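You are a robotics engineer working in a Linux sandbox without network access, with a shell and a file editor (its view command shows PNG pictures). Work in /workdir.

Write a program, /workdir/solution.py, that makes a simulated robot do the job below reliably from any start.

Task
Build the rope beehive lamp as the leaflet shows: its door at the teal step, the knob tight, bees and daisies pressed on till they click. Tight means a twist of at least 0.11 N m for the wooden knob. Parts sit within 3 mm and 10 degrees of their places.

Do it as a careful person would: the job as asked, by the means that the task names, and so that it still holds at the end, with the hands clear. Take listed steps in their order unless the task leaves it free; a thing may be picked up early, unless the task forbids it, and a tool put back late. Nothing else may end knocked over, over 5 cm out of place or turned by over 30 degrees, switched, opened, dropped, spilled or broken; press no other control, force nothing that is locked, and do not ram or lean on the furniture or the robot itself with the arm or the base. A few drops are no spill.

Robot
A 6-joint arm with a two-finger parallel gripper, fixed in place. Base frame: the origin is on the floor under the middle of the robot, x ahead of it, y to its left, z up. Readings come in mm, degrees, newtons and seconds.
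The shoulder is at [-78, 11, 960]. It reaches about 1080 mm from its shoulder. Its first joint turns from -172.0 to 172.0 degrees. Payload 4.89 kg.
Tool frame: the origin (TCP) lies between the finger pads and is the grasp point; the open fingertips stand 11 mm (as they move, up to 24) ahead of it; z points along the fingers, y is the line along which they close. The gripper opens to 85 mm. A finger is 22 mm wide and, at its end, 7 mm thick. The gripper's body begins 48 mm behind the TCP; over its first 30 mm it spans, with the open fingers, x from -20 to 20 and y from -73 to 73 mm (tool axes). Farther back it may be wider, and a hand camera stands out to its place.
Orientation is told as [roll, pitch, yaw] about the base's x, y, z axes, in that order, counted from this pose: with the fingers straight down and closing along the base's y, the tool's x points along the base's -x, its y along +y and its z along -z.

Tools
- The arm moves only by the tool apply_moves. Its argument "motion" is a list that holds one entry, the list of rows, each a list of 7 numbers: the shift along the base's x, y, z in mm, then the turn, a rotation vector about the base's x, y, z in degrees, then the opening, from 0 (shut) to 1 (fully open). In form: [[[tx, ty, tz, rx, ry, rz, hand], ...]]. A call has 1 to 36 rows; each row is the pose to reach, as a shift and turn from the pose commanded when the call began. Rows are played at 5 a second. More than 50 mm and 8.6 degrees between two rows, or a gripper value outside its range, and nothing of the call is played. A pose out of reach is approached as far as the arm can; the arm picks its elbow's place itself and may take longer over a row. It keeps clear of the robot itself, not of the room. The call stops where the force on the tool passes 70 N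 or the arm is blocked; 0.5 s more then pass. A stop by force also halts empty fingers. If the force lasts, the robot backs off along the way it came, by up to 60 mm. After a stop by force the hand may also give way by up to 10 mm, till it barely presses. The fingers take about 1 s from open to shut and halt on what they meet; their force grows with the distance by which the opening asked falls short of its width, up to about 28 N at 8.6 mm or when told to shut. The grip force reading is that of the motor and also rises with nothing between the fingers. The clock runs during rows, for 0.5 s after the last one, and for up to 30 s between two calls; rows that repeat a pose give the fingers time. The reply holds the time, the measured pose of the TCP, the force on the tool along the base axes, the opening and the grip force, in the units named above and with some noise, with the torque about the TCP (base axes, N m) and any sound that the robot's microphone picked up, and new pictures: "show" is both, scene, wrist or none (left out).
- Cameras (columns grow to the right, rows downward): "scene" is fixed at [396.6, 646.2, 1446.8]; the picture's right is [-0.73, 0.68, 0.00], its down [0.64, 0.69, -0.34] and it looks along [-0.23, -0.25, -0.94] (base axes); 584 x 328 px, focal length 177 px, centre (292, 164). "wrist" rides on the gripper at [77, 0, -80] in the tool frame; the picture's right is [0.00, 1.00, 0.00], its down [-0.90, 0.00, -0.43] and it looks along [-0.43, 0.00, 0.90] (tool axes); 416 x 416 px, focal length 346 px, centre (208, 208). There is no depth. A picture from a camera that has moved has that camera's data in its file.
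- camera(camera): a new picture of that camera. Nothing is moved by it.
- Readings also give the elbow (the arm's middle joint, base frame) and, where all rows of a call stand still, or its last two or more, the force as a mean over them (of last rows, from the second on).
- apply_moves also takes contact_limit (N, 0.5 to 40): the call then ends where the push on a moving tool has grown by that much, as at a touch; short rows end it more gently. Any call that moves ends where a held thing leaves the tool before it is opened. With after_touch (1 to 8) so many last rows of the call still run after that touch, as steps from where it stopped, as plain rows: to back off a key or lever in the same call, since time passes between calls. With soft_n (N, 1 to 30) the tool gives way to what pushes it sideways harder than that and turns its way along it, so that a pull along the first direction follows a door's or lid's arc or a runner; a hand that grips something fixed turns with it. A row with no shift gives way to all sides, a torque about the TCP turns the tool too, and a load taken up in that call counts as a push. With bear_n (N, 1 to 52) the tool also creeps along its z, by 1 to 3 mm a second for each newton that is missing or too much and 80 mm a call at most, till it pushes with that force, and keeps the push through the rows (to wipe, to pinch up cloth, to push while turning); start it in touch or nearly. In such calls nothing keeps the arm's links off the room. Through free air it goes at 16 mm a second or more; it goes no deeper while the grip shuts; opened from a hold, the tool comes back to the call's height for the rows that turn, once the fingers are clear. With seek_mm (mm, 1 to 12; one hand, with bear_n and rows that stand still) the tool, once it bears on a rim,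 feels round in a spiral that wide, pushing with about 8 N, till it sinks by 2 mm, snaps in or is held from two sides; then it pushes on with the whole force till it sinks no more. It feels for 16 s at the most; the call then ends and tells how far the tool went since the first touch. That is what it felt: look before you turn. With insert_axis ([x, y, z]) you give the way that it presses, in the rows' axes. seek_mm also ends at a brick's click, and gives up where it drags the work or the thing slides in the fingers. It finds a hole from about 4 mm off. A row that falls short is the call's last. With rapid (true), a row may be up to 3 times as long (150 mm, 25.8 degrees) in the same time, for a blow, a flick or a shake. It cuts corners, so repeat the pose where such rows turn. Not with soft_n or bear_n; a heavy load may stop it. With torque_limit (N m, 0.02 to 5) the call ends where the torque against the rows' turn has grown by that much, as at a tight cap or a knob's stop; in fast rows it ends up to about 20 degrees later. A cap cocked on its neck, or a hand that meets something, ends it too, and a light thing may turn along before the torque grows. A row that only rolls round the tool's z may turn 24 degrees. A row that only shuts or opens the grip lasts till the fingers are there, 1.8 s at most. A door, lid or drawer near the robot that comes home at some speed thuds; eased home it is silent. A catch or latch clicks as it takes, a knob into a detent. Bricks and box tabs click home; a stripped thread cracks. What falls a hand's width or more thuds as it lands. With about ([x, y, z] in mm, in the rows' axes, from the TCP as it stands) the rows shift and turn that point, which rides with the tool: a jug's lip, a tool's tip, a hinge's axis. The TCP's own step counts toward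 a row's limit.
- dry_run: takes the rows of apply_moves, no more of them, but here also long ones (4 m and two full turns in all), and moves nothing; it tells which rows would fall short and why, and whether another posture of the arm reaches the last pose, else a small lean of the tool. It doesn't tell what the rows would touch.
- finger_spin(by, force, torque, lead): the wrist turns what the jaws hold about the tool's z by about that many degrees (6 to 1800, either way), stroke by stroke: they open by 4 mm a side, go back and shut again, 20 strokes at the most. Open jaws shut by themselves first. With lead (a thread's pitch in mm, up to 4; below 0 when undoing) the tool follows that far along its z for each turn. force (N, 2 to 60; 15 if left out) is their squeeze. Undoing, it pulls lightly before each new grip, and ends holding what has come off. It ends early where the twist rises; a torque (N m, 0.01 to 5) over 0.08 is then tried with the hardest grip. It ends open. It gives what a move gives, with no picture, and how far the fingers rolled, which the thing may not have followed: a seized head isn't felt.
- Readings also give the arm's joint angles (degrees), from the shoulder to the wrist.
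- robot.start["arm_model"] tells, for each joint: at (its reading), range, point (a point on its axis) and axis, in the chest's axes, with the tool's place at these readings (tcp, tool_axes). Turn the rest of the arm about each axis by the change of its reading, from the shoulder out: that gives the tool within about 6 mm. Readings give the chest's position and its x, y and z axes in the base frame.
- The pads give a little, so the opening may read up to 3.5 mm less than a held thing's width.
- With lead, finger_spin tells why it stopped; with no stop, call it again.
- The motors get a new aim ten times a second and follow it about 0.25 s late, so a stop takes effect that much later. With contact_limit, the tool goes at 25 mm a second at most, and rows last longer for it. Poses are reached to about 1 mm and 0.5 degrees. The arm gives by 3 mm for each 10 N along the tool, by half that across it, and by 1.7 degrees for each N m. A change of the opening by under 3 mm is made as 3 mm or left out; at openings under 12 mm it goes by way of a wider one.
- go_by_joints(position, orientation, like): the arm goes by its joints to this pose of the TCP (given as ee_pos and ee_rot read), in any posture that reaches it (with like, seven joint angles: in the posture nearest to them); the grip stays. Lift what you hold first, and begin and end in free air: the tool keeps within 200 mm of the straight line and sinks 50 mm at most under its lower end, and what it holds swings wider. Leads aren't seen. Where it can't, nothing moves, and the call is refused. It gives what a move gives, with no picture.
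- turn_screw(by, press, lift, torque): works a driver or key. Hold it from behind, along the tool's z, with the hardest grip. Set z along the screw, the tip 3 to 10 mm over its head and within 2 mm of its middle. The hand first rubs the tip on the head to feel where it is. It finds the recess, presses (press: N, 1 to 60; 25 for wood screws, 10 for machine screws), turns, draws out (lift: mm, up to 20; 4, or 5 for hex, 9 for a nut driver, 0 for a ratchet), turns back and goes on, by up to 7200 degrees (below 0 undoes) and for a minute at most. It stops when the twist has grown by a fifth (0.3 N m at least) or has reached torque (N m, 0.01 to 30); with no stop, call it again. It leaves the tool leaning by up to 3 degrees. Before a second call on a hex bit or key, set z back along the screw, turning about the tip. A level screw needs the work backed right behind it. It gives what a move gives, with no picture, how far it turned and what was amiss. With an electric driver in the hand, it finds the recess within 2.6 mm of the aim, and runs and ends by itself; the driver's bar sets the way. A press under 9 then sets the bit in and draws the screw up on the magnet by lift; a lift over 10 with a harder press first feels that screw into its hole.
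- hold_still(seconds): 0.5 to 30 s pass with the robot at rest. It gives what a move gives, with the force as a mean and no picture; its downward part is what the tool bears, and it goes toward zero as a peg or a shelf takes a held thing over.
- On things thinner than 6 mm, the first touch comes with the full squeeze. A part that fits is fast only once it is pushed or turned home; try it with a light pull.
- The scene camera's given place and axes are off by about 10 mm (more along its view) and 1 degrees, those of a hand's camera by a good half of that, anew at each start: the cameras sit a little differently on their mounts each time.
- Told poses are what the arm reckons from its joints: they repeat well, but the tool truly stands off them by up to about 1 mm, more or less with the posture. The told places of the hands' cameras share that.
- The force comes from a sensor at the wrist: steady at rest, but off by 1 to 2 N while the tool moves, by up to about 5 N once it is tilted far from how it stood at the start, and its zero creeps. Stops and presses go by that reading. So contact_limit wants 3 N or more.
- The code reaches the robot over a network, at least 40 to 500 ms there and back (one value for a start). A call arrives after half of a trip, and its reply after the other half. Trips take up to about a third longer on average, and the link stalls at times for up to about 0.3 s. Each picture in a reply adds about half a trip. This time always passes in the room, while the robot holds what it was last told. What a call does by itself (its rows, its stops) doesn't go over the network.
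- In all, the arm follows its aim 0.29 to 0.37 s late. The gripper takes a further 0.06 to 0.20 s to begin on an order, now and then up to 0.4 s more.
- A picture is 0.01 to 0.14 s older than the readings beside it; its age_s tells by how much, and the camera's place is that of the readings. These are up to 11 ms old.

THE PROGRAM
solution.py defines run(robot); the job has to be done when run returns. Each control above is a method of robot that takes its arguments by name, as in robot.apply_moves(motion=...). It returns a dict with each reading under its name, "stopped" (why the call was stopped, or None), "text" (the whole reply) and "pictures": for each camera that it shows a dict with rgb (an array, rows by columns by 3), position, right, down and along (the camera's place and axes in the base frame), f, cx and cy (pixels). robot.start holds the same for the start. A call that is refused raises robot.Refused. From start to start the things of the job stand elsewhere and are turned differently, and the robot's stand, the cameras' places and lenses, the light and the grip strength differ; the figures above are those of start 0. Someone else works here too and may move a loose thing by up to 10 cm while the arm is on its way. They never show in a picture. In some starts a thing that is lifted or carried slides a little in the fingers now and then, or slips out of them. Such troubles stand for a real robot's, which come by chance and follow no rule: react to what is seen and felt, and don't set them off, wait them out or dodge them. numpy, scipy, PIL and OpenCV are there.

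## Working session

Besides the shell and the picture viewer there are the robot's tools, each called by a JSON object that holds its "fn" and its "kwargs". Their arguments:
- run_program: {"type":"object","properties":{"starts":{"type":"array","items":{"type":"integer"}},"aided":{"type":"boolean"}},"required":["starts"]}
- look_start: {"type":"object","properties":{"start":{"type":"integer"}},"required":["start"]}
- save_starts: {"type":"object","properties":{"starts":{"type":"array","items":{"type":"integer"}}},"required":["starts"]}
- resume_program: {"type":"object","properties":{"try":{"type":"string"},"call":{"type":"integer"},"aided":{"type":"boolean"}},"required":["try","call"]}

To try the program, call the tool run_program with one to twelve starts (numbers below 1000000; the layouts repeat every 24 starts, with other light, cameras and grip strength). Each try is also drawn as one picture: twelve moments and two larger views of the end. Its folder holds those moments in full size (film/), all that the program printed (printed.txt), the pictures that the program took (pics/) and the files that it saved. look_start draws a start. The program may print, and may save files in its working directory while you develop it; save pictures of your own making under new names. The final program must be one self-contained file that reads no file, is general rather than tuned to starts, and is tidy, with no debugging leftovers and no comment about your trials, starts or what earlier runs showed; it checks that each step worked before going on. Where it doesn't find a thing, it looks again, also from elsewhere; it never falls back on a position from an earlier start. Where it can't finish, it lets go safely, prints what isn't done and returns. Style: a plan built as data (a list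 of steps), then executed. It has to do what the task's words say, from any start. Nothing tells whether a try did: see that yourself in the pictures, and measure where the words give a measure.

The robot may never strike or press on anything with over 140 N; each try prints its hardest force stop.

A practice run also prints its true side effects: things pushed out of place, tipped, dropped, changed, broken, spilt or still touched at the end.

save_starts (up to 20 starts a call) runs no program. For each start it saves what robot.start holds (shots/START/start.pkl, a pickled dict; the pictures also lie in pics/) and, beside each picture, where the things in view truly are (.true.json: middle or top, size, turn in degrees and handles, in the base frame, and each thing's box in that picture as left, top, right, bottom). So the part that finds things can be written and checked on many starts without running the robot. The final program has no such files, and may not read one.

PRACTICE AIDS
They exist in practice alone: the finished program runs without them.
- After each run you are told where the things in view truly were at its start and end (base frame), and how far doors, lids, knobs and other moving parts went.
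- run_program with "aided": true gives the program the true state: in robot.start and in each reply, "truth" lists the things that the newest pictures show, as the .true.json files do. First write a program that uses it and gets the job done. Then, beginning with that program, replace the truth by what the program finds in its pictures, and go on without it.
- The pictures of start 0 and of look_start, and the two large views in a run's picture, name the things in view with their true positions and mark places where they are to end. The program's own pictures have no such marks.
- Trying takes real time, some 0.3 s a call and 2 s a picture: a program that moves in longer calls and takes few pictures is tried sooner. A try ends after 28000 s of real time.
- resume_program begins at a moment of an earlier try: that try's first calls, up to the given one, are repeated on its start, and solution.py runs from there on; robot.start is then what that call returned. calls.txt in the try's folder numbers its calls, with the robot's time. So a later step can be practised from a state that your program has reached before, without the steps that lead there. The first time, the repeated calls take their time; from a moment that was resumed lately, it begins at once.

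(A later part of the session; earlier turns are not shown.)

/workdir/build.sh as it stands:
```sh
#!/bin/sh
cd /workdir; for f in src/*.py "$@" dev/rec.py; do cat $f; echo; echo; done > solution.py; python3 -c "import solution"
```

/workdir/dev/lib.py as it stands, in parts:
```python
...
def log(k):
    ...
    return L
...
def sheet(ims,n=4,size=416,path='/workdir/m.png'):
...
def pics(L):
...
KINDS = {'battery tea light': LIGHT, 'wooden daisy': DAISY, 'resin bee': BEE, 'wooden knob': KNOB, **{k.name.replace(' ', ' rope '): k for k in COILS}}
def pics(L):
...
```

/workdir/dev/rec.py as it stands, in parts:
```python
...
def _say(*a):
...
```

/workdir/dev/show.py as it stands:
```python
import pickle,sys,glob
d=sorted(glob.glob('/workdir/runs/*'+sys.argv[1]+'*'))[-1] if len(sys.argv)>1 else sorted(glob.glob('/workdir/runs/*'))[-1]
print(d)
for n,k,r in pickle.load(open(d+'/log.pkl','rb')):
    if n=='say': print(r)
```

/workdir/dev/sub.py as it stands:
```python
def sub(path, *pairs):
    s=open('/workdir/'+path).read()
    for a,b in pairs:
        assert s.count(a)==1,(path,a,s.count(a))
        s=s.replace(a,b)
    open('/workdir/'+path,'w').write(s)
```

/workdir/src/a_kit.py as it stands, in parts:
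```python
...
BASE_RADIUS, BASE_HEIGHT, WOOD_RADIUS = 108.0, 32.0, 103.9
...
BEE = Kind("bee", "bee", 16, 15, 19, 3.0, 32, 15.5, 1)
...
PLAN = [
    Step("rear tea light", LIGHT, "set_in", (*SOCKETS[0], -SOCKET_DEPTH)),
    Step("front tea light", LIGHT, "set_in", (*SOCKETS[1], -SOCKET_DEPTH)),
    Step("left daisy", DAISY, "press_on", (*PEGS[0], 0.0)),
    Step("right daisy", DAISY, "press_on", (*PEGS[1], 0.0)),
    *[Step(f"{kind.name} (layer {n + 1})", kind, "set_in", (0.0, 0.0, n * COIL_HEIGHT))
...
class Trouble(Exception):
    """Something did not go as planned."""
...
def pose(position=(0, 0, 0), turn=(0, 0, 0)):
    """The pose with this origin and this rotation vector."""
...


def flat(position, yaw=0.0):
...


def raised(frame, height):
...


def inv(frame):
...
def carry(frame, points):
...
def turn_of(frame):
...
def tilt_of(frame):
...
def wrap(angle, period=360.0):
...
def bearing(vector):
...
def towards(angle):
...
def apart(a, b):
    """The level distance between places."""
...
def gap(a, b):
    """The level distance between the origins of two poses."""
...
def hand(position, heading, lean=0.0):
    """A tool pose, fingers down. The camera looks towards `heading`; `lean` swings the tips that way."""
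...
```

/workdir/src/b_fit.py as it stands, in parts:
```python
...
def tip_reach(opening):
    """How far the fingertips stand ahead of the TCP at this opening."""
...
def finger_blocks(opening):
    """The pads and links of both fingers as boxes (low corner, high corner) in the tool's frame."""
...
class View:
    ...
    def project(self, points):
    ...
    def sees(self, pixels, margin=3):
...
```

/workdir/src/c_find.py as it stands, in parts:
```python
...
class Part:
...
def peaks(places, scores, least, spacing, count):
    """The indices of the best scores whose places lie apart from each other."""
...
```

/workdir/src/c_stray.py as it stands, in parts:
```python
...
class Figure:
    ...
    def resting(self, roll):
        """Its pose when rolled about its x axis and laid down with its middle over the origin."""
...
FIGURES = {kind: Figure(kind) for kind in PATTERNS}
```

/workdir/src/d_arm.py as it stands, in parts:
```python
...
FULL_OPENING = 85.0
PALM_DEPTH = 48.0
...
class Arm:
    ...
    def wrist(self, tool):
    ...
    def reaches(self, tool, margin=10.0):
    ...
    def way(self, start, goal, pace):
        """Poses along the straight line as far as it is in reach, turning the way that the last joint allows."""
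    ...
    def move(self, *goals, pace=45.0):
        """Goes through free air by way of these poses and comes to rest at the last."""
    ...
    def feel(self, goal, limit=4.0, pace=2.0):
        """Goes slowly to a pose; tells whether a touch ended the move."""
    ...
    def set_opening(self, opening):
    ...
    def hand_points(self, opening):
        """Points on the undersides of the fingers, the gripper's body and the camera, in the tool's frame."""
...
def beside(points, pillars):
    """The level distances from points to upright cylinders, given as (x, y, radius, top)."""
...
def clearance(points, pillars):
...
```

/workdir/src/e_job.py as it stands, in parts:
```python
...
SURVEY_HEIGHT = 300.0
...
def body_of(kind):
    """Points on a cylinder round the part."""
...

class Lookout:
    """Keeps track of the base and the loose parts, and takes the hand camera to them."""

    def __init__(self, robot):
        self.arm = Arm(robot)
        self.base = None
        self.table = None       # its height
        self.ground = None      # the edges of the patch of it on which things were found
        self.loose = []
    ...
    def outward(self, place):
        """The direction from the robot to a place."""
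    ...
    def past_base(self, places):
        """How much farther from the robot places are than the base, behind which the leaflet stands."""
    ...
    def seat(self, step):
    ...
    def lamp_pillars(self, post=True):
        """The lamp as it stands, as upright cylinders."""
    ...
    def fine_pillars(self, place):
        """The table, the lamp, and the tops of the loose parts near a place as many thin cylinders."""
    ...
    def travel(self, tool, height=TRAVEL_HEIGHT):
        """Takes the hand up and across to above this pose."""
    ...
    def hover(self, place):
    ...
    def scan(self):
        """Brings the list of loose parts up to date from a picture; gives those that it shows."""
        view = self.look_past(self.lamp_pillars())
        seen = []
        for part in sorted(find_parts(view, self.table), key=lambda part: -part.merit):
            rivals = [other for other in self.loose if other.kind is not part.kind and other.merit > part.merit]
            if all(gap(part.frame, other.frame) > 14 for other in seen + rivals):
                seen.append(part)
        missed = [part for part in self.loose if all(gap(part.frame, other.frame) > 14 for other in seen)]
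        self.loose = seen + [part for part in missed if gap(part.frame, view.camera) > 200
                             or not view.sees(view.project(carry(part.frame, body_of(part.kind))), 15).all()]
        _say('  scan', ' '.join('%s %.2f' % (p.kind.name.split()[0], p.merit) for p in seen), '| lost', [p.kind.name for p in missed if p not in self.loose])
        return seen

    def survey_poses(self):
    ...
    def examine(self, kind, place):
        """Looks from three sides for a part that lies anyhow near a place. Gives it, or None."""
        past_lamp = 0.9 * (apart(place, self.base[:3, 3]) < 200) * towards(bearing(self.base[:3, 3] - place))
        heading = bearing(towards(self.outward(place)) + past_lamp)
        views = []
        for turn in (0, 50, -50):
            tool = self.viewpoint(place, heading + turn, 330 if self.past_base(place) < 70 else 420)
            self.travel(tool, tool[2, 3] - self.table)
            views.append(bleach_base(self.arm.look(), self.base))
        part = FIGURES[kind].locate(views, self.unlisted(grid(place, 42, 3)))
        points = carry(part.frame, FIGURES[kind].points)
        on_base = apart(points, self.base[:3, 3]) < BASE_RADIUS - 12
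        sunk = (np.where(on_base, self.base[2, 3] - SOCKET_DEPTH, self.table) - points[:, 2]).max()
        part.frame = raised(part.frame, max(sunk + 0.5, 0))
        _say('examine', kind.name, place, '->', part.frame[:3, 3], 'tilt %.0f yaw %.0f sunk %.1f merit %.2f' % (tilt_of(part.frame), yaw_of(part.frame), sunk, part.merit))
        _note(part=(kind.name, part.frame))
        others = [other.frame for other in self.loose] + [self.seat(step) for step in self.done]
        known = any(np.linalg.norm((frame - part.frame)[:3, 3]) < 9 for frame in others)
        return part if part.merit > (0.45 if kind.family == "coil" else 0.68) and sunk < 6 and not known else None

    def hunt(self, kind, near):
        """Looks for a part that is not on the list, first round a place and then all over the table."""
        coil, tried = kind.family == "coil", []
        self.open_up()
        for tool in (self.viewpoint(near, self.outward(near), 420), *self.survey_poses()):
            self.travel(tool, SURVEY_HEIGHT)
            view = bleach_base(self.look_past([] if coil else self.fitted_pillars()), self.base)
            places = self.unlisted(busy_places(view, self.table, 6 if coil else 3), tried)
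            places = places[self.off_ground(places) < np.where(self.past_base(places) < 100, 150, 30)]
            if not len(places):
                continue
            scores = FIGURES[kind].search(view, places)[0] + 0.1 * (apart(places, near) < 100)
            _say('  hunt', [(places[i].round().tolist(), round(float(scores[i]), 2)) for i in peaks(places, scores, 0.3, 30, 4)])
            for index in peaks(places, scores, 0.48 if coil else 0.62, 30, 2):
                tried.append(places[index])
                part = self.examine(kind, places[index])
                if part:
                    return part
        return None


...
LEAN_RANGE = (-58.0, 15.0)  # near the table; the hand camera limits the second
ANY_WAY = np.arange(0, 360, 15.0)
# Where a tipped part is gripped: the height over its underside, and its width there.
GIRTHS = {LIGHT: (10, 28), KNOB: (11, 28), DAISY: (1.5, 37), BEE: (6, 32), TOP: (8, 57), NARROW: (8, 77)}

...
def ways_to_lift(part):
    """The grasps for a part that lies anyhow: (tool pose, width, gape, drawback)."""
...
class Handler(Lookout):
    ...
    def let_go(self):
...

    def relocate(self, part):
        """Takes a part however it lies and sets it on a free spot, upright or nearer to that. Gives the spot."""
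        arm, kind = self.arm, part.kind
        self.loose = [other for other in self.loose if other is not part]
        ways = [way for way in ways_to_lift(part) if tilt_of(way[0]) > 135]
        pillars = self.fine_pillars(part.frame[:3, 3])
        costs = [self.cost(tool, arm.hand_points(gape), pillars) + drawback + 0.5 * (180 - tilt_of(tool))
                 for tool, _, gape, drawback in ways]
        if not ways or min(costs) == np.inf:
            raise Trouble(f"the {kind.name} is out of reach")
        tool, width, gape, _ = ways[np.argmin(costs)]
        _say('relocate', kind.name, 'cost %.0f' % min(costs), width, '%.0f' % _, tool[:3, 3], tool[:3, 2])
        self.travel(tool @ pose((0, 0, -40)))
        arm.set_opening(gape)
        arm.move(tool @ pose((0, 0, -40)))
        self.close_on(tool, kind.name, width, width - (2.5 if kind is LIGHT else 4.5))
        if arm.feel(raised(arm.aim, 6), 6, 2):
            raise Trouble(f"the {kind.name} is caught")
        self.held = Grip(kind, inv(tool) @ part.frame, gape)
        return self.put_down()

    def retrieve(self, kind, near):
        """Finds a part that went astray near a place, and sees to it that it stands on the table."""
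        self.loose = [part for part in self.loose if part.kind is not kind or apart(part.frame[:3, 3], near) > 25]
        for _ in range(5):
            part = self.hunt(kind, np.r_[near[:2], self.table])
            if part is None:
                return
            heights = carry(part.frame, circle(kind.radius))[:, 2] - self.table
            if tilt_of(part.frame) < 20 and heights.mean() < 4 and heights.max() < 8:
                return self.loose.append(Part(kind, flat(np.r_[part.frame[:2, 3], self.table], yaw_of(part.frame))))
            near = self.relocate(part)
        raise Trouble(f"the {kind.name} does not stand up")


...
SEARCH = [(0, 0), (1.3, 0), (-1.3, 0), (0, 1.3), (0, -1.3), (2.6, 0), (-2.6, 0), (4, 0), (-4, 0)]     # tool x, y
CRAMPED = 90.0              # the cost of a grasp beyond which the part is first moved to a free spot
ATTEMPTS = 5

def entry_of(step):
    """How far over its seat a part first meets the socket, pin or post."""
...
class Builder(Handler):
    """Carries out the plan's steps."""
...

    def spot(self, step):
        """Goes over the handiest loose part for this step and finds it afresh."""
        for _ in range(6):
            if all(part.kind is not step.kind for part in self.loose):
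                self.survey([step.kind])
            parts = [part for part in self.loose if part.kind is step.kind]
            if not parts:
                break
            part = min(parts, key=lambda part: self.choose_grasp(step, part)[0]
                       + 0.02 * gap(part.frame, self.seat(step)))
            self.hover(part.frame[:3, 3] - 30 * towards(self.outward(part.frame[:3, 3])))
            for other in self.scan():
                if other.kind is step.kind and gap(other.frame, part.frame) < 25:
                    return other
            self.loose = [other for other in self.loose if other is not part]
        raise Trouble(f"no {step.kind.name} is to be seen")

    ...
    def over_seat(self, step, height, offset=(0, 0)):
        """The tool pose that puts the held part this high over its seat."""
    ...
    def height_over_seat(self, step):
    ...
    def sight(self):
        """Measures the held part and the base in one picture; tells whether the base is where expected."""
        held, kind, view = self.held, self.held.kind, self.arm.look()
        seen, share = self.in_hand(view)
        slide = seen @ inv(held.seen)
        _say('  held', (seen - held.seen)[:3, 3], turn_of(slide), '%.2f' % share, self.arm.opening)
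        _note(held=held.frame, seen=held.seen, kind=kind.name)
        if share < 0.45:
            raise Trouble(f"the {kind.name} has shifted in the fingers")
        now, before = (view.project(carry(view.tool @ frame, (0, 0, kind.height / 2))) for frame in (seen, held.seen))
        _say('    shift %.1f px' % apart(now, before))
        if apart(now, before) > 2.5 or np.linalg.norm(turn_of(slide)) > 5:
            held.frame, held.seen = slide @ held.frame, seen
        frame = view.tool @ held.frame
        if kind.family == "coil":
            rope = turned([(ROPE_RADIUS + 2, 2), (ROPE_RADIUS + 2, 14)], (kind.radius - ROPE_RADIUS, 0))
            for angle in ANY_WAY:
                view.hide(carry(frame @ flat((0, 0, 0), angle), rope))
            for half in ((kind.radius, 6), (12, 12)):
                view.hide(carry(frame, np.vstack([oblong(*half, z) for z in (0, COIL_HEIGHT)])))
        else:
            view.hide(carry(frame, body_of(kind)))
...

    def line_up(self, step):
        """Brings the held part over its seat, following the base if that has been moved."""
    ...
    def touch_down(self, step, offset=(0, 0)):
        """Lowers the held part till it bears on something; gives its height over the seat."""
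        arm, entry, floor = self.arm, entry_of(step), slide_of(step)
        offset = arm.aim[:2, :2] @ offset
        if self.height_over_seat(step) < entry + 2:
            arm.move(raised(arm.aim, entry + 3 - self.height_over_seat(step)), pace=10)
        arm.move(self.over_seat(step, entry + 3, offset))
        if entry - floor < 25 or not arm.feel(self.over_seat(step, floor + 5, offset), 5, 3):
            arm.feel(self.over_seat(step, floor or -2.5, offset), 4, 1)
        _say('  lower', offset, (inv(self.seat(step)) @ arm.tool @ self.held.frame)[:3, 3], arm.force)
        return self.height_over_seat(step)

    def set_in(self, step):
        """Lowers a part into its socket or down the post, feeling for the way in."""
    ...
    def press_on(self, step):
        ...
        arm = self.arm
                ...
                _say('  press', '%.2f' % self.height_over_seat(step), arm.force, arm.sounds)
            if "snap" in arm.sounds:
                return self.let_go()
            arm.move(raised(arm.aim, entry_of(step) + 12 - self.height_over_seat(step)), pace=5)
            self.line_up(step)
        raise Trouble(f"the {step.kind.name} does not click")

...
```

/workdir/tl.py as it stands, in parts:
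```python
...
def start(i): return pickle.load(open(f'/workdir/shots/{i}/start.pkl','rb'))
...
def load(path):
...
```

```bash
cd /workdir; python3 - <<'E'
import sys,json; sys.path.insert(0,'/workdir/dev')
from lib import *
for d in sorted(glob.glob('shots/*'),key=lambda d:int(d.split('/')[1])):
    T=[]
    for f in glob.glob(d+'/pics/*scene*.true.json'): T=json.load(open(f)); T=T if isinstance(T,list) else T['things']
    s=pickle.load(open(d+'/start.pkl','rb')); sh=np.array(s['chest position'])+s['arm_model']['point'][0]
    b=[t for t in T if 'base' in t['name']]; l=[t for t in T if 'leaflet' in t['name']]
    if not(b and l): print(d,'--',len(b),len(l)); continue
    b,l=b[0],l[0]; c=np.array(b['centre']); F=flat(c,l['yaw']); loc=lambda t: carry(inv(F),np.array(t['centre']))[:2]
    o=[loc(t) for t in T if t['name'] in KINDS]; o=np.array(o); far=o[o[:,1]>60]
    print(d[6:],'yaw',b['yaw'],l['yaw'],'out %.0f'%wrap(bearing(c-sh)-l['yaw']-90),'dist %.0f'%apart(c,sh),'leaf',loc(l).round(),l['size'],l.get('tilt'),'far parts',far.round().astype(int).tolist())
E
```

```text
shots/0 -- 1 0
shots/1 -- 1 0
shots/2 -- 1 0
shots/3 -- 1 0
shots/4 -- 1 0
shots/5 -- 1 0
shots/6 -- 1 0
shots/7 -- 1 0
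shots/8 -- 1 0
shots/9 -- 1 0
shots/10 -- 1 0
shots/11 -- 1 0
shots/12 -- 1 0
shots/13 -- 1 0
shots/14 -- 1 0
shots/15 -- 1 0
shots/16 -- 1 0
shots/17 -- 1 0
shots/18 -- 1 0
shots/19 -- 1 0
shots/20 -- 1 0
shots/21 -- 1 0
shots/22 -- 1 0
shots/23 -- 1 0
```

```bash
cd /workdir; python3 - <<'E'
import sys,json; sys.path.insert(0,'/workdir/dev')
from lib import *
import os
for d in sorted(glob.glob('runs/02[1-5]*')):
    if not os.path.exists(d+'/log.pkl'): continue
    L=pickle.load(open(d+'/log.pkl','rb')); step=''; lean=''; out=[]; leaf=None
    for i,(n,k,r) in enumerate(L):
        if n=='say' and r.startswith('take'): step=r.split()[1]; coil='coil' in r; lean=r.split('lean')[1].split()[0]
        if n=='camera' and r.get('truth'):
            leaf=leaf or next((t for t in r['truth'] if 'leaflet' in t['name']),None)
        if n=='say' and r.startswith('  held') and coil:
            t=[t for t in L[i-1][2]['truth'] if t['name'].startswith(step) and t['centre'][2]>880]
            low=[x[2] for x in L[i:i+14] if x[0]=='say' and 'lower' in x[2]]
            out.append('%s l%s %s tilt %s -> %s'%(step,lean,r.split('] [')[1].split(']')[0],t[0]['tilt'] if t else '?',low[0].split('] [')[1].split()[-1] if low else ''))
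    print(d,leaf); print('   '+'\n   '.join(out))
E
```

```text
runs/021_start11 None
   
runs/021_start7 None
   door l0  0.3  -0.2   0.54 tilt 1 -> 
runs/022_start16 None
   
runs/023_start11 None
   door l0 -0.16 -0.35 -0.62 tilt 0 -> 41.1
   door l0 -0.24  0.02 -0.46 tilt 0 -> 
runs/023_start7 None
   door l0  0.02  0.07 -0.13 tilt 0 -> 41.3
   door l0 -0.15  0.05 -0.4  tilt 0 -> 25.7
runs/024_start31 {'name': 'leaflet', 'centre': [937.0, 250.0, 873.0], 'size': [420.0, 193.0, 265.0], 'yaw': -90.0, 'tilt': 0, 'foot_top_z': [740.0, 1005.0]}
   door l0 -0.16  0.1  -0.54 tilt 0 -> 40.3
   door l0 0.19 0.17 1.08 tilt 0 -> 25.5
   wide l0  0.26  0.15 -0.64 tilt 0 -> 11.4
   broad l0  0.15  0.23 -0.31 tilt 0 -> 
   middle l0 0.13 0.35 0.21 tilt 0 -> -0.1
runs/024_start9 None
   
runs/025_start7 None
   door l0  0.21 -0.04  0.14 tilt 0 -> 40.9
   door l0 -0.37  0.12 -0.02 tilt 0 -> 25.8
   wide l0 0.21 0.05 0.46 tilt 0 -> 11.6
   broad l0  0.15  0.31 -1.65 tilt 0 -> -0.1
   middle l0 0.84 0.12 0.55 tilt 0 -> 0.1
   narrow l0 0.72 4.82 0.06 tilt 4 -> 0.54
   top l0  0.15 -0.16  0.05 tilt 0 -> -0.2
runs/025_start9 None
   door l0 0.01 0.03 0.38 tilt 0 -> 41.
   door l0 0.1  0.12 0.04 tilt 0 -> 25.1
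   wide l8 1.56 2.93 0.82 tilt 4 -> 55.9
   wide l0  0.15  0.14 -0.57 tilt 0 -> 11.5
   broad l0  0.17  0.08 -0.43 tilt 0 -> -0.1
   middle l0 0.25 0.31 0.49 tilt 0 -> 0.2
   narrow l0  0.66 -0.13  1.53 tilt 0 -> -0.1
   top l0  0.29 -0.    0.1  tilt 0 -> -0.19
```

```bash
cd /workdir; python3 - <<'E'
import sys,json; sys.path.insert(0,'/workdir/dev')
from lib import *
ims=[]
for d in sorted(glob.glob('shots/*'),key=lambda d:int(d.split('/')[1])):
    f=glob.glob(d+'/pics/*scene*.true.json')[0]; T=json.load(open(f)); T=T if isinstance(T,list) else T['things']
    s=pickle.load(open(d+'/start.pkl','rb')); sh=np.array(s['chest position'])+s['arm_model']['point'][0]
    b=[t for t in T if 'base' in t['name']][0]; c=np.array(b['centre']); F=flat(c,bearing(c-sh))
    o=np.array([carry(inv(F),np.array(t['centre']))[:2] for t in T if t['name'] in KINDS]); far=o[o[:,0]>-20]
    print(d[6:],c[:2],'yaw',b['yaw'],'out %.0f'%bearing(c-sh),'d %.0f'%apart(c,sh),far.round().astype(int).tolist())
    ims.append(np.array(s['pictures']['scene']['rgb']))
sheet([ims[i] for i in (2,5,13,16,19,22)],3,420)
E
```

```text
0 [433. 716.] yaw -45.0 out 62 d 807 [[117, 303], [95, -361], [50, 170], [0, -199]]
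1 [398. 681.] yaw -45.0 out 64 d 760 [[107, 310], [106, 159], [-5, 174]]
2 [663. 250.] yaw -90.0 out 23 d 653 [[143, 293], [93, 162]]
3 [713. 250.] yaw -90.0 out 21 d 699 [[205, 312], [111, 158], [-2, -176], [-4, 217]]
4 [663. 250.] yaw -90.0 out 23 d 653 [[157, 287], [117, 152], [6, 198]]
5 [708. 284.] yaw -94.0 out 24 d 708 [[-15, 381], [173, 301], [131, 162], [17, 223]]
6 [713. 300.] yaw -90.0 out 25 d 719 [[-2, 355], [197, 301], [123, 147], [-9, -190], [-9, 189]]
7 [713. 250.] yaw -90.0 out 21 d 699 [[218, 312], [4, -329], [89, 179]]
8 [713. 300.] yaw -90.0 out 25 d 719 [[-2, 388], [149, 311], [110, 164], [-12, 185]]
9 [398. 610.] yaw -45.0 out 61 d 697 [[-19, 325], [168, 295], [-3, -335], [99, 164], [-1, -195]]
10 [713. 350.] yaw -90.0 out 28 d 741 [[22, 158], [14, 368], [171, 277], [131, 139]]
11 [327. 610.] yaw -45.0 out 66 d 666 [[-18, 364], [137, 295], [114, 154]]
12 [398. 610.] yaw -45.0 out 61 d 697 [[238, 290], [88, -364], [75, 175]]
13 [396. 672.] yaw -45.0 out 63 d 751 [[169, 323], [71, -384], [115, 161], [-13, -178], [2, 192]]
14 [363. 646.] yaw -45.0 out 65 d 714 [[237, 268], [12, -352], [110, 157], [-11, -189]]
15 [713. 300.] yaw -90.0 out 25 d 719 [[-9, 339], [192, 281], [115, 151]]
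16 [631. 231.] yaw 86.0 out 22 d 616 [[-9, 386], [172, 334], [143, 153], [-1, -284], [31, 190]]
17 [327. 681.] yaw -45.0 out 69 d 731 [[14, 359], [163, 295], [105, 159]]
18 [715. 232.] yaw -89.0 out 19 d 695 [[152, 342], [91, -351], [111, 176], [-7, -176]]
19 [713. 250.] yaw -90.0 out 21 d 699 [[137, 340], [76, 162]]
20 [327. 681.] yaw -45.0 out 69 d 732 [[23, 334], [185, 296], [120, 149], [1, -217]]
21 [663. 250.] yaw -90.0 out 23 d 653 [[130, 308], [117, 152], [9, 216]]
22 [327. 681.] yaw -45.0 out 69 d 732 [[6, 351], [189, 319], [9, -413], [120, 147], [10, 197]]
23 [663. 350.] yaw -90.0 out 30 d 697 [[16, 365], [160, 298], [136, 135], [-9, 195]]
```

View /workdir/m.png

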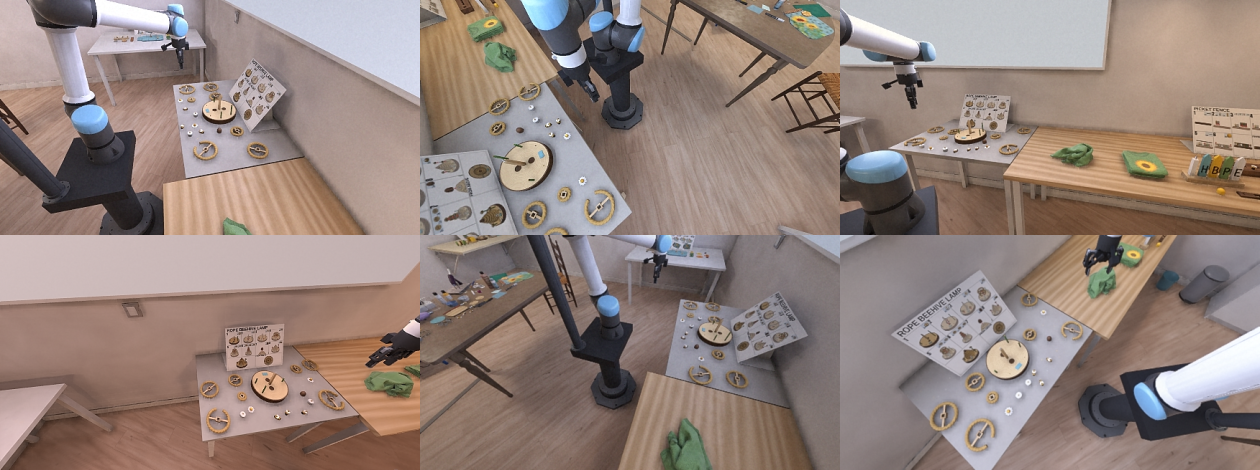

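```bash
cd /workdir; python3 dev/show.py 025_start7 | awk '/SPOIL knob/{p=1} /TROUBLE bee on the tall/{exit} p' | grep -v '^  refind\|^  scan\|hunt \[\]\|^  base\|twist\|spin\|  press\|shift\|refit\|  grip' | cut -c1-210; python3 - <<'E'
import sys; sys.path.insert(0,'/workdir/dev')
from lib import *
L=log('025_start7'); P=pics(L); seen=[]
for p in P:
    for t in p['truth'] or []:
        if 'bee' in t['name'] and t['centre'] not in seen: seen.append(t['centre']); print(p['i'],t['centre'],t['tilt'],t['yaw'],p['after'][:30])
E
```

```text
SPOIL knob ('path', 0.8, (0, 8, 0))
  carry [552.8   90.53 768.7 ] [712.22 249.66 929.7 ] 10 [49, 49, 49, 48, 48, 48, 48, 48, 48, 54, 74, 94, 114, 134, 154, 174, 182, 187, 189, 189]
   drop from [ 53.82   9.73 122.29]
TROUBLE knob spoiled on purpose
  hunt [([850.0, 149.0, 740.0], 0.55), ([712.0, 170.0, 740.0], 0.44), ([820.0, 197.0, 740.0], 0.43), ([790.0, 191.0, 740.0], 0.4)]
  hunt [([853.0, 150.0, 740.0], 0.61), ([436.0, 57.0, 740.0], 0.55), ([529.0, 51.0, 740.0], 0.44), ([436.0, 117.0, 740.0], 0.42)]
  hunt [([430.0, 137.0, 740.0], 0.53), ([487.0, 185.0, 740.0], 0.44), ([433.0, 425.0, 740.0], 0.39), ([430.0, 170.0, 740.0], 0.38)]
  hunt [([439.0, 399.0, 740.0], 0.46), ([508.0, 660.0, 740.0], 0.38), ([847.0, 330.0, 740.0], 0.34), ([814.0, 315.0, 740.0], 0.33)]
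  hunt [([807.0, -57.0, 740.0], 0.81), ([855.0, 150.0, 740.0], 0.5), ([822.0, 201.0, 740.0], 0.45), ([702.0, 171.0, 740.0], 0.45)]
examine knob [806.85 -57.21 740.22] -> [811.45 -60.38 740.86] tilt 3 yaw 12 sunk -0.1 merit 0.91
take knob [811.28 -60.25 740.22] 0 cost 1.1 lean 0 105.0
  carry [811.12 -60.32 768.7 ] [713.61 250.31 929.9 ] 10 [49, 49, 49, 49, 49, 49, 49, 49, 62, 82, 102, 115, 135, 155, 175, 183, 188, 190, 190]
  held [-0.17 -0.01  0.12] [-0.07 -0.24  0.  ] 0.81 27.6
  lower [0. 0.] [-0.31  0.21  7.  ] [0.6 0.3 0.1]
  inspect [-0.17  0.11  0.75] [-0.11  0.02 -0.18] 0.69
take bee on the short stem [506.47 182.51 740.22] -0 cost 0.1 lean 0 0.0
SPOIL bee on the short stem ('tip',)
put [502.99 175.05 740.22] cost -104 lean 0 room 41
  carry [506.45 182.95 767.21] [503.02 174.79 791.8 ] 12 [47, 52, 52]
  down [ 0.08 -0.39  0.1 ] [ 0.7 -0.1  0.2] [5.1, 22.9, 0.0, 128.1, 151.3, 89.8, 3.5]
put [517.99 250.05 740.22] cost -90 lean -58 room 45
  carry [559.98 211.46 767.2 ] [517.71 232.21 800.51] 12 [58, 58, 58, 58, 58, 58, 58, 58, 58, 58, 58, 58, 58, 58, 58, 60, 60]
  down [-0.01  0.59  1.29] [0.5 1.4 0.3] [-13.5, 35.7, 0.0, 130.1, 145.8, 34.6, 66.1]
TROUBLE bee on the short stem spoiled on purpose
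  hunt [([518.0, 246.0, 740.0], 0.89), ([734.0, 153.0, 740.0], 0.43), ([440.0, 171.0, 740.0], 0.39), ([800.0, 174.0, 740.0], 0.39)]
examine bee [518.01 245.69 740.22] -> [517.02 250.96 750.46] tilt 92 yaw 180 sunk -0.5 merit 0.87
relocate bee cost 48 32 39 [516.3  240.51 766.9 ] [ 0.04  0.26 -0.97]
put [487.92 309.54 740.22] cost -94 lean -58 room 104
  carry [516.3  240.51 772.9 ] [474.9  316.72 796.97] 12 [53, 53, 53, 53, 53, 54, 54, 54, 54, 54, 54, 57, 57]
  down [-0.2  -0.12  4.53] [-0.3 -3.4 -1. ] [44.4, 49.0, 0.0, 123.6, 196.1, 144.8, -118.0]
  hunt [([483.0, 309.0, 740.0], 0.87), ([450.0, 300.0, 740.0], 0.42), ([438.0, 225.0, 740.0], 0.4), ([450.0, 402.0, 740.0], 0.38)]
examine bee [483.17 308.74 740.22] -> [484.71 306.91 740.94] tilt 3 yaw -112 sunk -0.5 merit 0.87
take bee on the short stem [503.22 174.52 740.22] 1 cost 0.0 lean 0 0.0
  carry [503.26 174.94 767.21] [701.07 335.67 848.2 ] 9 [48, 48, 48, 48, 48, 47, 47, 47, 47, 47, 47, 47, 49, 69, 85, 105, 108, 108]
  held [-0.7  -0.21  0.59] [ 0.32 -2.99  1.55] 0.59 18.9
  lower [0. 0.] [0.07 0.1  1.1 ] [ 0.8 -0.1  0.8]
  inspect [-0.18 -0.01 -0.22] [ 0.3  -0.19  0.68] 0.70
take bee on the middle stem [546.67  41.44 740.22] 180 cost 0.1 lean 0 180.0
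SPOIL bee on the middle stem ('over', (3, 2), 0)
  carry [546.29  41.54 767.21] [700.59 164.14 862.1 ] 10 [46, 46, 46, 46, 46, 46, 46, 46, 46, 46, 60, 80, 100, 120, 120, 122, 122]
  held [-0.28  0.17  0.55] [-0.94  0.18 -0.73] 0.74 18.9
TROUBLE bee on the middle stem spoiled on purpose
  inspect [-0.44 -0.21  3.62] [ 0.19 -0.61 -9.21] 0.25
examine bee [700.4  164.09 817.22] -> [736.07 179.15 788.49] tilt 180 yaw 44 sunk -6.8 merit 0.70
  hunt [([759.0, 185.0, 740.0], 0.63), ([786.0, 200.0, 740.0], 0.49), ([726.0, 158.0, 740.0], 0.45), ([627.0, 221.0, 740.0], 0.34)]
examine bee [759.03 184.79 740.22] -> [736.53 179.89 786.52] tilt 179 yaw 44 sunk -4.7 merit 0.71
relocate bee cost 365 32 128 [739.87 176.62 798.15] [-0.19  0.18 -0.97]
TROUBLE bee on the middle stem a move was stopped: stopped in row 4: the force on the tool passed its limit at 86 N (the readings are from after the stop); the commanded pose is now the measured one
  hunt [([753.0, 184.0, 740.0], 0.62), ([789.0, 178.0, 740.0], 0.45), ([843.0, 163.0, 740.0], 0.44), ([714.0, 157.0, 740.0], 0.42)]
examine bee [753.2  184.09 740.22] -> [736.29 179.98 786.88] tilt 174 yaw 45 sunk -4.1 merit 0.69
relocate bee cost 361 32 121 [739.55 176.12 797.53] [-0.16  0.21 -0.97]
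  touch [  0.88  -0.46 -36.55] [2.  1.2 0.7]
TROUBLE bee on the middle stem the fingers met something beside the bee
  hunt [([735.0, 165.0, 740.0], 0.63), ([774.0, 150.0, 740.0], 0.46), ([843.0, 162.0, 740.0], 0.44), ([708.0, 144.0, 740.0], 0.41)]
examine bee [734.92 165.04 740.22] -> [720.67 160.68 786.97] tilt 173 yaw 34 sunk -3.9 merit 0.68
  hunt [([750.0, 158.0, 740.0], 0.55), ([786.0, 170.0, 740.0], 0.51), ([837.0, 152.0, 740.0], 0.47), ([702.0, 137.0, 740.0], 0.43)]
  hunt [([439.0, 107.0, 740.0], 0.33), ([451.0, 308.0, 740.0], 0.31), ([439.0, 143.0, 740.0], 0.31), ([451.0, 449.0, 740.0], 0.31)]
  hunt [([495.0, 325.0, 740.0], 0.32), ([846.0, 322.0, 740.0], 0.31)]
  hunt [([797.0, 193.0, 740.0], 0.53), ([767.0, 193.0, 740.0], 0.49), ([767.0, 157.0, 740.0], 0.46), ([842.0, 163.0, 740.0], 0.45)]
  hunt [([844.0, 166.0, 740.0], 0.42), ([700.0, 148.0, 740.0], 0.41), ([442.0, -95.0, 740.0], 0.39), ([841.0, 136.0, 740.0], 0.36)]
  hunt [([560.0, -166.0, 740.0], 0.31)]
  hunt [([441.0, 17.0, 740.0], 0.34), ([441.0, -145.0, 740.0], 0.34), ([441.0, -100.0, 740.0], 0.33), ([441.0, -67.0, 740.0], 0.31)]
  hunt [([483.0, 288.0, 740.0], 0.35), ([447.0, 255.0, 740.0], 0.33), ([450.0, 309.0, 740.0], 0.32)]
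  hunt [([440.0, 378.0, 740.0], 0.32)]
  hunt [([452.0, 594.0, 740.0], 0.41), ([452.0, 504.0, 740.0], 0.34), ([491.0, 291.0, 740.0], 0.32), ([437.0, 72.0, 740.0], 0.31)]
  hunt [([750.0, 173.0, 740.0], 0.65), ([792.0, 185.0, 740.0], 0.45), ([780.0, 155.0, 740.0], 0.43), ([837.0, 191.0, 740.0], 0.42)]
examine bee [750.25 172.83 740.22] -> [720.42 159.75 787.36] tilt 173 yaw 34 sunk -4.5 merit 0.68
relocate bee cost 342 32 125 [721.91 155.17 797.74] [-0.04  0.28 -0.96]
  touch [  0.61  -0.74 -32.99] [1.8 0.3 0.4]
TROUBLE bee on the middle stem the fingers met something beside the bee
  hunt [([715.0, 141.0, 740.0], 0.65), ([745.0, 123.0, 740.0], 0.5), ([763.0, 147.0, 740.0], 0.44), ([685.0, 141.0, 740.0], 0.39)]
examine bee [715.39 140.54 740.22] -> [699.43 139.28 787.22] tilt 179 yaw 25 sunk -5.3 merit 0.67
  hunt [([737.0, 145.0, 740.0], 0.49), ([755.0, 121.0, 740.0], 0.45), ([773.0, 145.0, 740.0], 0.44), ([677.0, 124.0, 740.0], 0.44)]
  hunt [([590.0, 210.0, 740.0], 0.49), ([599.0, 255.0, 740.0], 0.44), ([602.0, 159.0, 740.0], 0.39), ([614.0, 228.0, 740.0], 0.37)]
  hunt [([444.0, 336.0, 740.0], 0.3)]
  hunt [([741.0, 133.0, 740.0], 0.46), ([771.0, 166.0, 740.0], 0.41), ([846.0, 172.0, 740.0], 0.39), ([657.0, 130.0, 740.0], 0.36)]
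  hunt [([668.0, 132.0, 740.0], 0.41), ([443.0, -153.0, 740.0], 0.32), ([680.0, -183.0, 740.0], 0.32), ([629.0, 159.0, 740.0], 0.32)]
  hunt [([541.0, -165.0, 740.0], 0.31)]
  hunt [([432.0, -127.0, 740.0], 0.38), ([453.0, -160.0, 740.0], 0.31), ([441.0, 44.0, 740.0], 0.3)]
  hunt [([448.0, 246.0, 740.0], 0.36), ([448.0, 300.0, 740.0], 0.34), ([448.0, 348.0, 740.0], 0.31), ([496.0, 324.0, 740.0], 0.3)]
  hunt [([496.0, 323.0, 740.0], 0.37), ([439.0, 359.0, 740.0], 0.32)]
  hunt [([451.0, 601.0, 740.0], 0.36), ([451.0, 568.0, 740.0], 0.35), ([451.0, 505.0, 740.0], 0.35), ([451.0, 301.0, 740.0], 0.32)]
  hunt [([729.0, 149.0, 740.0], 0.61), ([756.0, 131.0, 740.0], 0.48), ([780.0, 164.0, 740.0], 0.45), ([672.0, 131.0, 740.0], 0.41)]
  hunt [([681.0, 133.0, 740.0], 0.48), ([753.0, 136.0, 740.0], 0.45), ([780.0, 109.0, 740.0], 0.41), ([720.0, 124.0, 740.0], 0.38)]
take bee on the middle stem [484.63 307.01 740.22] -111 cost 1.5 lean 0 180.0
  carry [484.62 306.43 767.21] [654.38 134.62 863.  ] 10 [47, 47, 47, 47, 47, 47, 61, 61, 61, 61, 47, 47, 61, 81, 101, 121, 123, 123]
  held [-0.89 -0.31  0.09] [-0.24 -1.66 -4.86] 0.65 18.9
  lower [0. 0.] [-0.08  0.03  0.21] [0.6 0.5 1.6]
  inspect [ 0.01 -0.13 -0.97] [ 0.35  0.06 -0.17] 0.79
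3 [566.0, 212.0, 747.0] 0 -79.0 
3 [507.0, 182.0, 747.0] 0 0.0 
3 [547.0, 41.0, 747.0] 0 180.0 
656 [507.0, 183.0, 747.0] 0 -1.0   gripped [-0.2  -0.14 26.58] 
669 [504.0, 174.0, 747.0] 0 1.0   scan bee 1.79 bee 1.77 | los
690 [518.0, 244.0, 749.0] 90 -178.0   refind
727 [485.0, 307.0, 747.0] 0 -111.0   hunt [([483.0, 309.0, 740.0]
749 [504.0, 175.0, 747.0] 0 0.0   gripped [ 0.24 -0.11 27.48] 
753 [702.0, 335.0, 828.0] 0 -90.0   held [-0.7  -0.21  0.59] [ 0
769 [702.0, 336.0, 809.0] 0 -90.0   inspect [-0.18 -0.01 -0.22] 
788 [701.0, 164.0, 843.0] 0 -91.0   held [-0.28  0.17  0.55] [-0
800 [738.0, 180.0, 779.0] 180 45.0   refind
868 [709.0, 318.0, 809.0] 0 -99.0   refind
868 [722.0, 160.0, 779.0] 180 38.0   refind
936 [712.0, 297.0, 809.0] 0 -109.0   refind
936 [701.0, 140.0, 779.0] 180 27.0   refind
1005 [656.0, 135.0, 844.0] 3 -104.0   held [-0.89 -0.31  0.09] [-0
1021 [655.0, 134.0, 824.0] 0 -109.0   inspect [ 0.01 -0.13 -0.97] 
```

```bash
cd /workdir; cat > dev/t26.py <<'E'
import sys; sys.path.insert(0,'/workdir/dev')
from lib import *
L=log('025_start7')
class R: start=L[0][2]
b=Builder(R); b.base=flat((713,250,772),-90); b.table=740; b.done=PLAN[:12]
def hp(opening):
    span = 60 + 13 * opening / FULL_OPENING
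    blocks = [*finger_blocks(opening),((-20, -span, -78), (20, span, -PALM_DEPTH)),((-40, -45, -150), (40, 45, -88)),(b.arm.mount[:3, 3] - (26, 28, 40), b.arm.mount[:3, 3] + (26, 28, 12))]
    return np.array([(x, y, z) for low, high in blocks for z in (low[2],high[2])
                     for x in np.linspace(low[0], high[0], int((high[0] - low[0]) / 8) + 2)
                     for y in np.linspace(low[1], high[1], int((high[1] - low[1]) / 8) + 2)])
pil=np.array(b.lamp_pillars()); pil[0,3]-=3
rng=np.random.default_rng(0); F=FIGURES[BEE]; res={}
for n in range(150):
    roll=rng.choice([0,90,180]); f=b.base@flat(rng.uniform(70,100)*towards(rng.uniform(0,360)),rng.uniform(0,360))@F.resting(roll)
    pts=carry(f,F.points)
    if beside(pts,pil[1:]).min()<0: continue
    mid=carry(f,F.middle); out={}
    for name,angles in (('x',(0,180)),('xy',(0,90,180,270)),('any',range(0,360,15))):
        best=-99
        for a in angles:
            head=bearing(f[:3,0])+a; ext=np.ptp(pts@towards(head+90))
            for lean in (-45,-30,-15,0,15):
                tool=hand(mid,head,lean)@pose((0,0,1-tip_reach(ext)))
                if b.past_base(b.arm.wrist(tool))>130: continue
                best=max(best,clearance(carry(tool,hp(ext+8)),pil))
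        res.setdefault(name,[]).append(best)
    best=-99
    for head in range(0,360,15):
        for lean in (-30,-15,0,15):
            tool=hand(np.r_[mid[:2],pts[:,2].max()],head,lean)@pose((0,0,-tip_reach(0)))
            if b.past_base(b.arm.wrist(tool))>130: continue
            best=max(best,clearance(carry(tool,hp(0)),pil))
    res.setdefault('top',[]).append(best)
for k,v in res.items(): print(k,len(v),[(t,round(np.mean(np.array(v)>t),2)) for t in (-2,0,2)])
E
python3 dev/t26.py
```

```text
x 79 [(-2, np.float64(0.49)), (0, np.float64(0.25)), (2, np.float64(0.14))]
xy 79 [(-2, np.float64(0.75)), (0, np.float64(0.48)), (2, np.float64(0.32))]
any 79 [(-2, np.float64(0.94)), (0, np.float64(0.78)), (2, np.float64(0.67))]
top 79 [(-2, np.float64(1.0)), (0, np.float64(0.97)), (2, np.float64(0.9))]
```

```bash
cd /workdir; python3 - <<'E'
import sys; sys.path.insert(0,'dev')
from sub import sub
sub('src/e_job.py',
('''        self.loose = seen + [part for part in missed if gap(part.frame, view.camera) > 200
                             or not view.sees(view.project(carry(part.frame, body_of(part.kind))), 15).all()]
''','''        self.loose = seen + [part for part in missed if gap(part.frame, view.camera) > 200
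                             or not view.sees(view.project(carry(part.frame, body_of(part.kind))), 15).all()
                             or any(gap(part.frame, other.frame) < other.kind.radius - part.kind.radius / 2
                                    for other in seen if other.kind is not part.kind)]
'''),
('''        others = [other.frame for other in self.loose] + [self.seat(step) for step in self.done]
        known = any(np.linalg.norm((frame - part.frame)[:3, 3]) < 9 for frame in others)
        return part if part.merit > (0.45 if kind.family == "coil" else 0.68) and sunk < 6 and not known else None
''','''        others = self.loose + [Part(step.kind, self.seat(step)) for step in self.done]
        known = any(np.linalg.norm(middle_of(other) - middle_of(part)) < 11 for other in others)
        borne = sunk < 6 and (sunk > -22 or gap(part.frame, self.base) < BASE_RADIUS)
        return part if part.merit > (0.45 if kind.family == "coil" else 0.62) and borne and not known else None
'''),
('''class Lookout:''','''def middle_of(part):
    return carry(part.frame, FIGURES[part.kind].middle)


class Lookout:'''),
('''            for index in peaks(places, scores, 0.48 if coil else 0.62, 30, 2):''','''            for index in peaks(places, scores, 0.48 if coil else 0.58, 30, 2):'''),
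('''    def relocate(self, part):
        """Takes a part however it lies and sets it on a free spot, upright or nearer to that. Gives the spot."""
''','''    def approach(self, tool, opening):
        """Feels its way down to just short of a pose."""
        self.travel(tool @ pose((0, 0, -40)))
        self.arm.set_opening(opening)
        if self.arm.feel(tool @ pose((0, 0, -40)), 5, 5):
            raise Trouble("the hand met something on its way down")

    def drag(self, part):
        """Draws a small part out of a nook with a fingertip on its top. Gives the place where it is left."""
        arm, pillars = self.arm, self.pillars()
        top = np.r_[middle_of(part)[:2], carry(part.frame, FIGURES[part.kind].points)[:, 2].max()]
        length = max(35, BASE_RADIUS + 20 - apart(top, self.base[:3, 3]))
        paths = [top + np.linspace(0.2, 1, 5)[:, None] * length * towards(way) for way in ANY_WAY]
        end = max(paths, key=lambda path: np.minimum(beside(path, pillars[1:]).min(1), 20).sum()
                  + 2 * apart(path[-1], self.base[:3, 3]))[-1]
        tools = [hand(top, heading, lean) @ pose((-11 * np.sign(lean), 0, -tip_reach(0)))
                 for lean in (0, 15, -15, -30) for heading in ANY_WAY]
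        tool = min(tools, key=lambda tool: 180 - tilt_of(tool) + sum(
            self.cost(pose(share * (end - top)) @ tool, arm.hand_points(0), pillars) for share in (0, 0.5, 1)))
        _say('drag', top, end, tool[:3, 2])
        self.approach(tool, 0)
        if not arm.feel(tool @ pose((0, 0, -4)), 4, 4):
            arm.feel(raised(tool, -3), 3, 1)
        _say('  on top', (arm.tool - tool)[:3, 3], arm.force)
        arm.feel(raised(arm.aim, -1), 5, 1)
        arm.feel(pose(end - top) @ arm.aim, 10, 3)
        _say('  dragged', (arm.tool - tool)[:3, 3], arm.force)
        arm.move(arm.aim @ pose((0, 0, -25)))
        return np.r_[(top + (arm.aim - tool @ pose((0, 0, -25)))[:3, 3])[:2], self.table]

    def relocate(self, part):
        """Takes a part however it lies and sets it on a free spot, upright or nearer to that. Gives the spot."""
'''),
('''        ways = [way for way in ways_to_lift(part) if tilt_of(way[0]) > 135]
        pillars = self.fine_pillars(part.frame[:3, 3])
        costs = [self.cost(tool, arm.hand_points(gape), pillars) + drawback + 0.5 * (180 - tilt_of(tool))
                 for tool, _, gape, drawback in ways]
        if not ways or min(costs) == np.inf:
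            raise Trouble(f"the {kind.name} is out of reach")
        tool, width, gape, _ = ways[np.argmin(costs)]
        _say('relocate', kind.name, 'cost %.0f' % min(costs), width, '%.0f' % _, tool[:3, 3], tool[:3, 2])
        self.travel(tool @ pose((0, 0, -40)))
        arm.set_opening(gape)
        arm.move(tool @ pose((0, 0, -40)))
''','''        pillars, ways = self.fine_pillars(part.frame[:3, 3]), []
        for tool, width, gape, drawback in ways_to_lift(part):
            cost = self.cost(tool, arm.hand_points(gape), pillars) if tilt_of(tool) > 135 else np.inf
            if cost < (np.inf if kind.family == "coil" else CRAMPED):
                ways.append((cost + drawback + 0.5 * (180 - tilt_of(tool)), tool, width, gape))
        if not ways:
            return self.drag(part)
        _, tool, width, gape = min(ways, key=lambda way: way[0])
        _say('relocate', kind.name, 'cost %.0f' % _, width, tool[:3, 3], tool[:3, 2])
        self.approach(tool, gape)
'''),
('''        _say('drag', top, end, tool[:3, 2])
''','''        if not arm.reaches(tool):
            raise Trouble(f"the {part.kind.name} is out of reach")
        _say('drag', top, end, tool[:3, 2])
'''),
('''CRAMPED = 90.0              # the cost of a grasp beyond which the part is first moved to a free spot
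''',''),
('''ANY_WAY = np.arange(0, 360, 15.0)
''','''ANY_WAY = np.arange(0, 360, 15.0)
CRAMPED = 90.0              # the cost of a grasp beyond which the fingers have no room
'''),
('''        for _ in range(5):
            part = self.hunt(''','''        for _ in range(7):
            part = self.hunt('''),
('''    def spot(self, step):
        """Goes over the handiest loose part for this step and finds it afresh."""
''','''    def confirm(self, part):
        """Finds a part afresh from two sides, which tells it from its picture in the leaflet. Gives it, or None."""
        place, sightings = part.frame[:3, 3], []
        for heading in self.outward(place) + np.array([35, -35, 0]):
            self.travel(hand(place - 45 * towards(heading), heading), SURVEY_HEIGHT)
            for other in self.scan():
                if other.kind is part.kind and gap(other.frame, part.frame) < 25:
                    _say('  confirm', ['%.1f' % gap(other.frame, earlier.frame) for earlier in sightings])
                    if any(gap(other.frame, earlier.frame) < 4 for earlier in sightings):
                        return other
                    sightings.append(other)
        return None

    def spot(self, step):
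        """Finds the handiest loose part for this step."""
'''),
('''            self.hover(part.frame[:3, 3] - 30 * towards(self.outward(part.frame[:3, 3])))
            for other in self.scan():
                if other.kind is step.kind and gap(other.frame, part.frame) < 25:
                    return other
''','''            confirmed = self.confirm(part)
            if confirmed:
                return confirmed
'''),
('''        if apart(now, before) > 2.5 or np.linalg.norm(turn_of(slide)) > 5:
''','''        tipped = kind.family == "coil" and tilt_of(slide) > 1.5
        if tipped or apart(now, before) > 2.5 or np.linalg.norm(turn_of(slide)) > 5:
'''),
('''        if self.height_over_seat(step) < entry + 2:
            arm.move(raised(arm.aim, entry + 3 - self.height_over_seat(step)), pace=10)
''','''        if self.height_over_seat(step) < entry + 2:
            arm.move(raised(arm.aim, entry + 12 - self.height_over_seat(step)), pace=10)
            self.line_up(step)
'''),
('''            arm.feel(self.over_seat(step, floor or -2.5, offset), 4, 1)
''','''            arm.feel(self.over_seat(step, floor or -2.5, offset), 4, 1)
        if floor + 2.8 < self.height_over_seat(step) < entry - 16:
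            # A coil that is a little aslant binds on the post.
            arm.feel(raised(arm.aim, floor - self.height_over_seat(step)), 14, 2)
'''),
('''        """Lowers the held part till it bears on something; gives its height over the seat."""''','''        """Lowers the held part till it bears on something, after a miss from the top again. Gives its height."""'''),
('''            if "snap" in arm.sounds:
                return self.let_go()
            arm.move(raised(arm.aim, entry_of(step) + 12 - self.height_over_seat(step)), pace=5)
            self.line_up(step)
''','''            if "snap" in arm.sounds:
                return self.let_go()
'''),
('''        if self.height_over_seat(step) < entry + 2:
''','''        if self.height_over_seat(step) < entry + 8:
'''),
)
E
grep -n "def touch_down" -A22 src/e_job.py
cat > dev/d1.py <<'E'
_DRILLS = {0: (set(), {12: [("over", (3, 3), 0)], 13: [("over", (3, 2), 0)], 14: [("path", 0.85, (10, 0, 0))]}),
           1: (set(), {12: [("over", (2, 3), 0)], 13: [("path", 0.9, (10, 0, 0))], 14: [("over", (-3, -2), 0)]})}
E
./build.sh dev/x6.py dev/d1.py
```

```text
683:    def touch_down(self, step, offset=(0, 0)):
684-        """Lowers the held part till it bears on something, after a miss from the top again. Gives its height."""
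685-        arm, entry, floor = self.arm, entry_of(step), slide_of(step)
686-        offset = arm.aim[:2, :2] @ offset
687-        if self.height_over_seat(step) < entry + 8:
688-            arm.move(raised(arm.aim, entry + 12 - self.height_over_seat(step)), pace=10)
689-            self.line_up(step)
690-        arm.move(self.over_seat(step, entry + 3, offset))
691-        if entry - floor < 25 or not arm.feel(self.over_seat(step, floor + 5, offset), 5, 3):
692-            arm.feel(self.over_seat(step, floor or -2.5, offset), 4, 1)
693-        if floor + 2.8 < self.height_over_seat(step) < entry - 16:
694-            # A coil that is a little aslant binds on the post.
695-            arm.feel(raised(arm.aim, floor - self.height_over_seat(step)), 14, 2)
696-        _say('  lower', offset, (inv(self.seat(step)) @ arm.tool @ self.held.frame)[:3, 3], arm.force)
697-        return self.height_over_seat(step)
698-
699-    def set_in(self, step):
700-        """Lowers a part into its socket or down the post, feeling for the way in."""
701-        for offset in SEARCH:
702-            if self.touch_down(step, offset) < slide_of(step) + 2.8:
703-                return self.let_go()
704-        raise Trouble(f"the {step.kind.name} does not go onto its seat")
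705-
```

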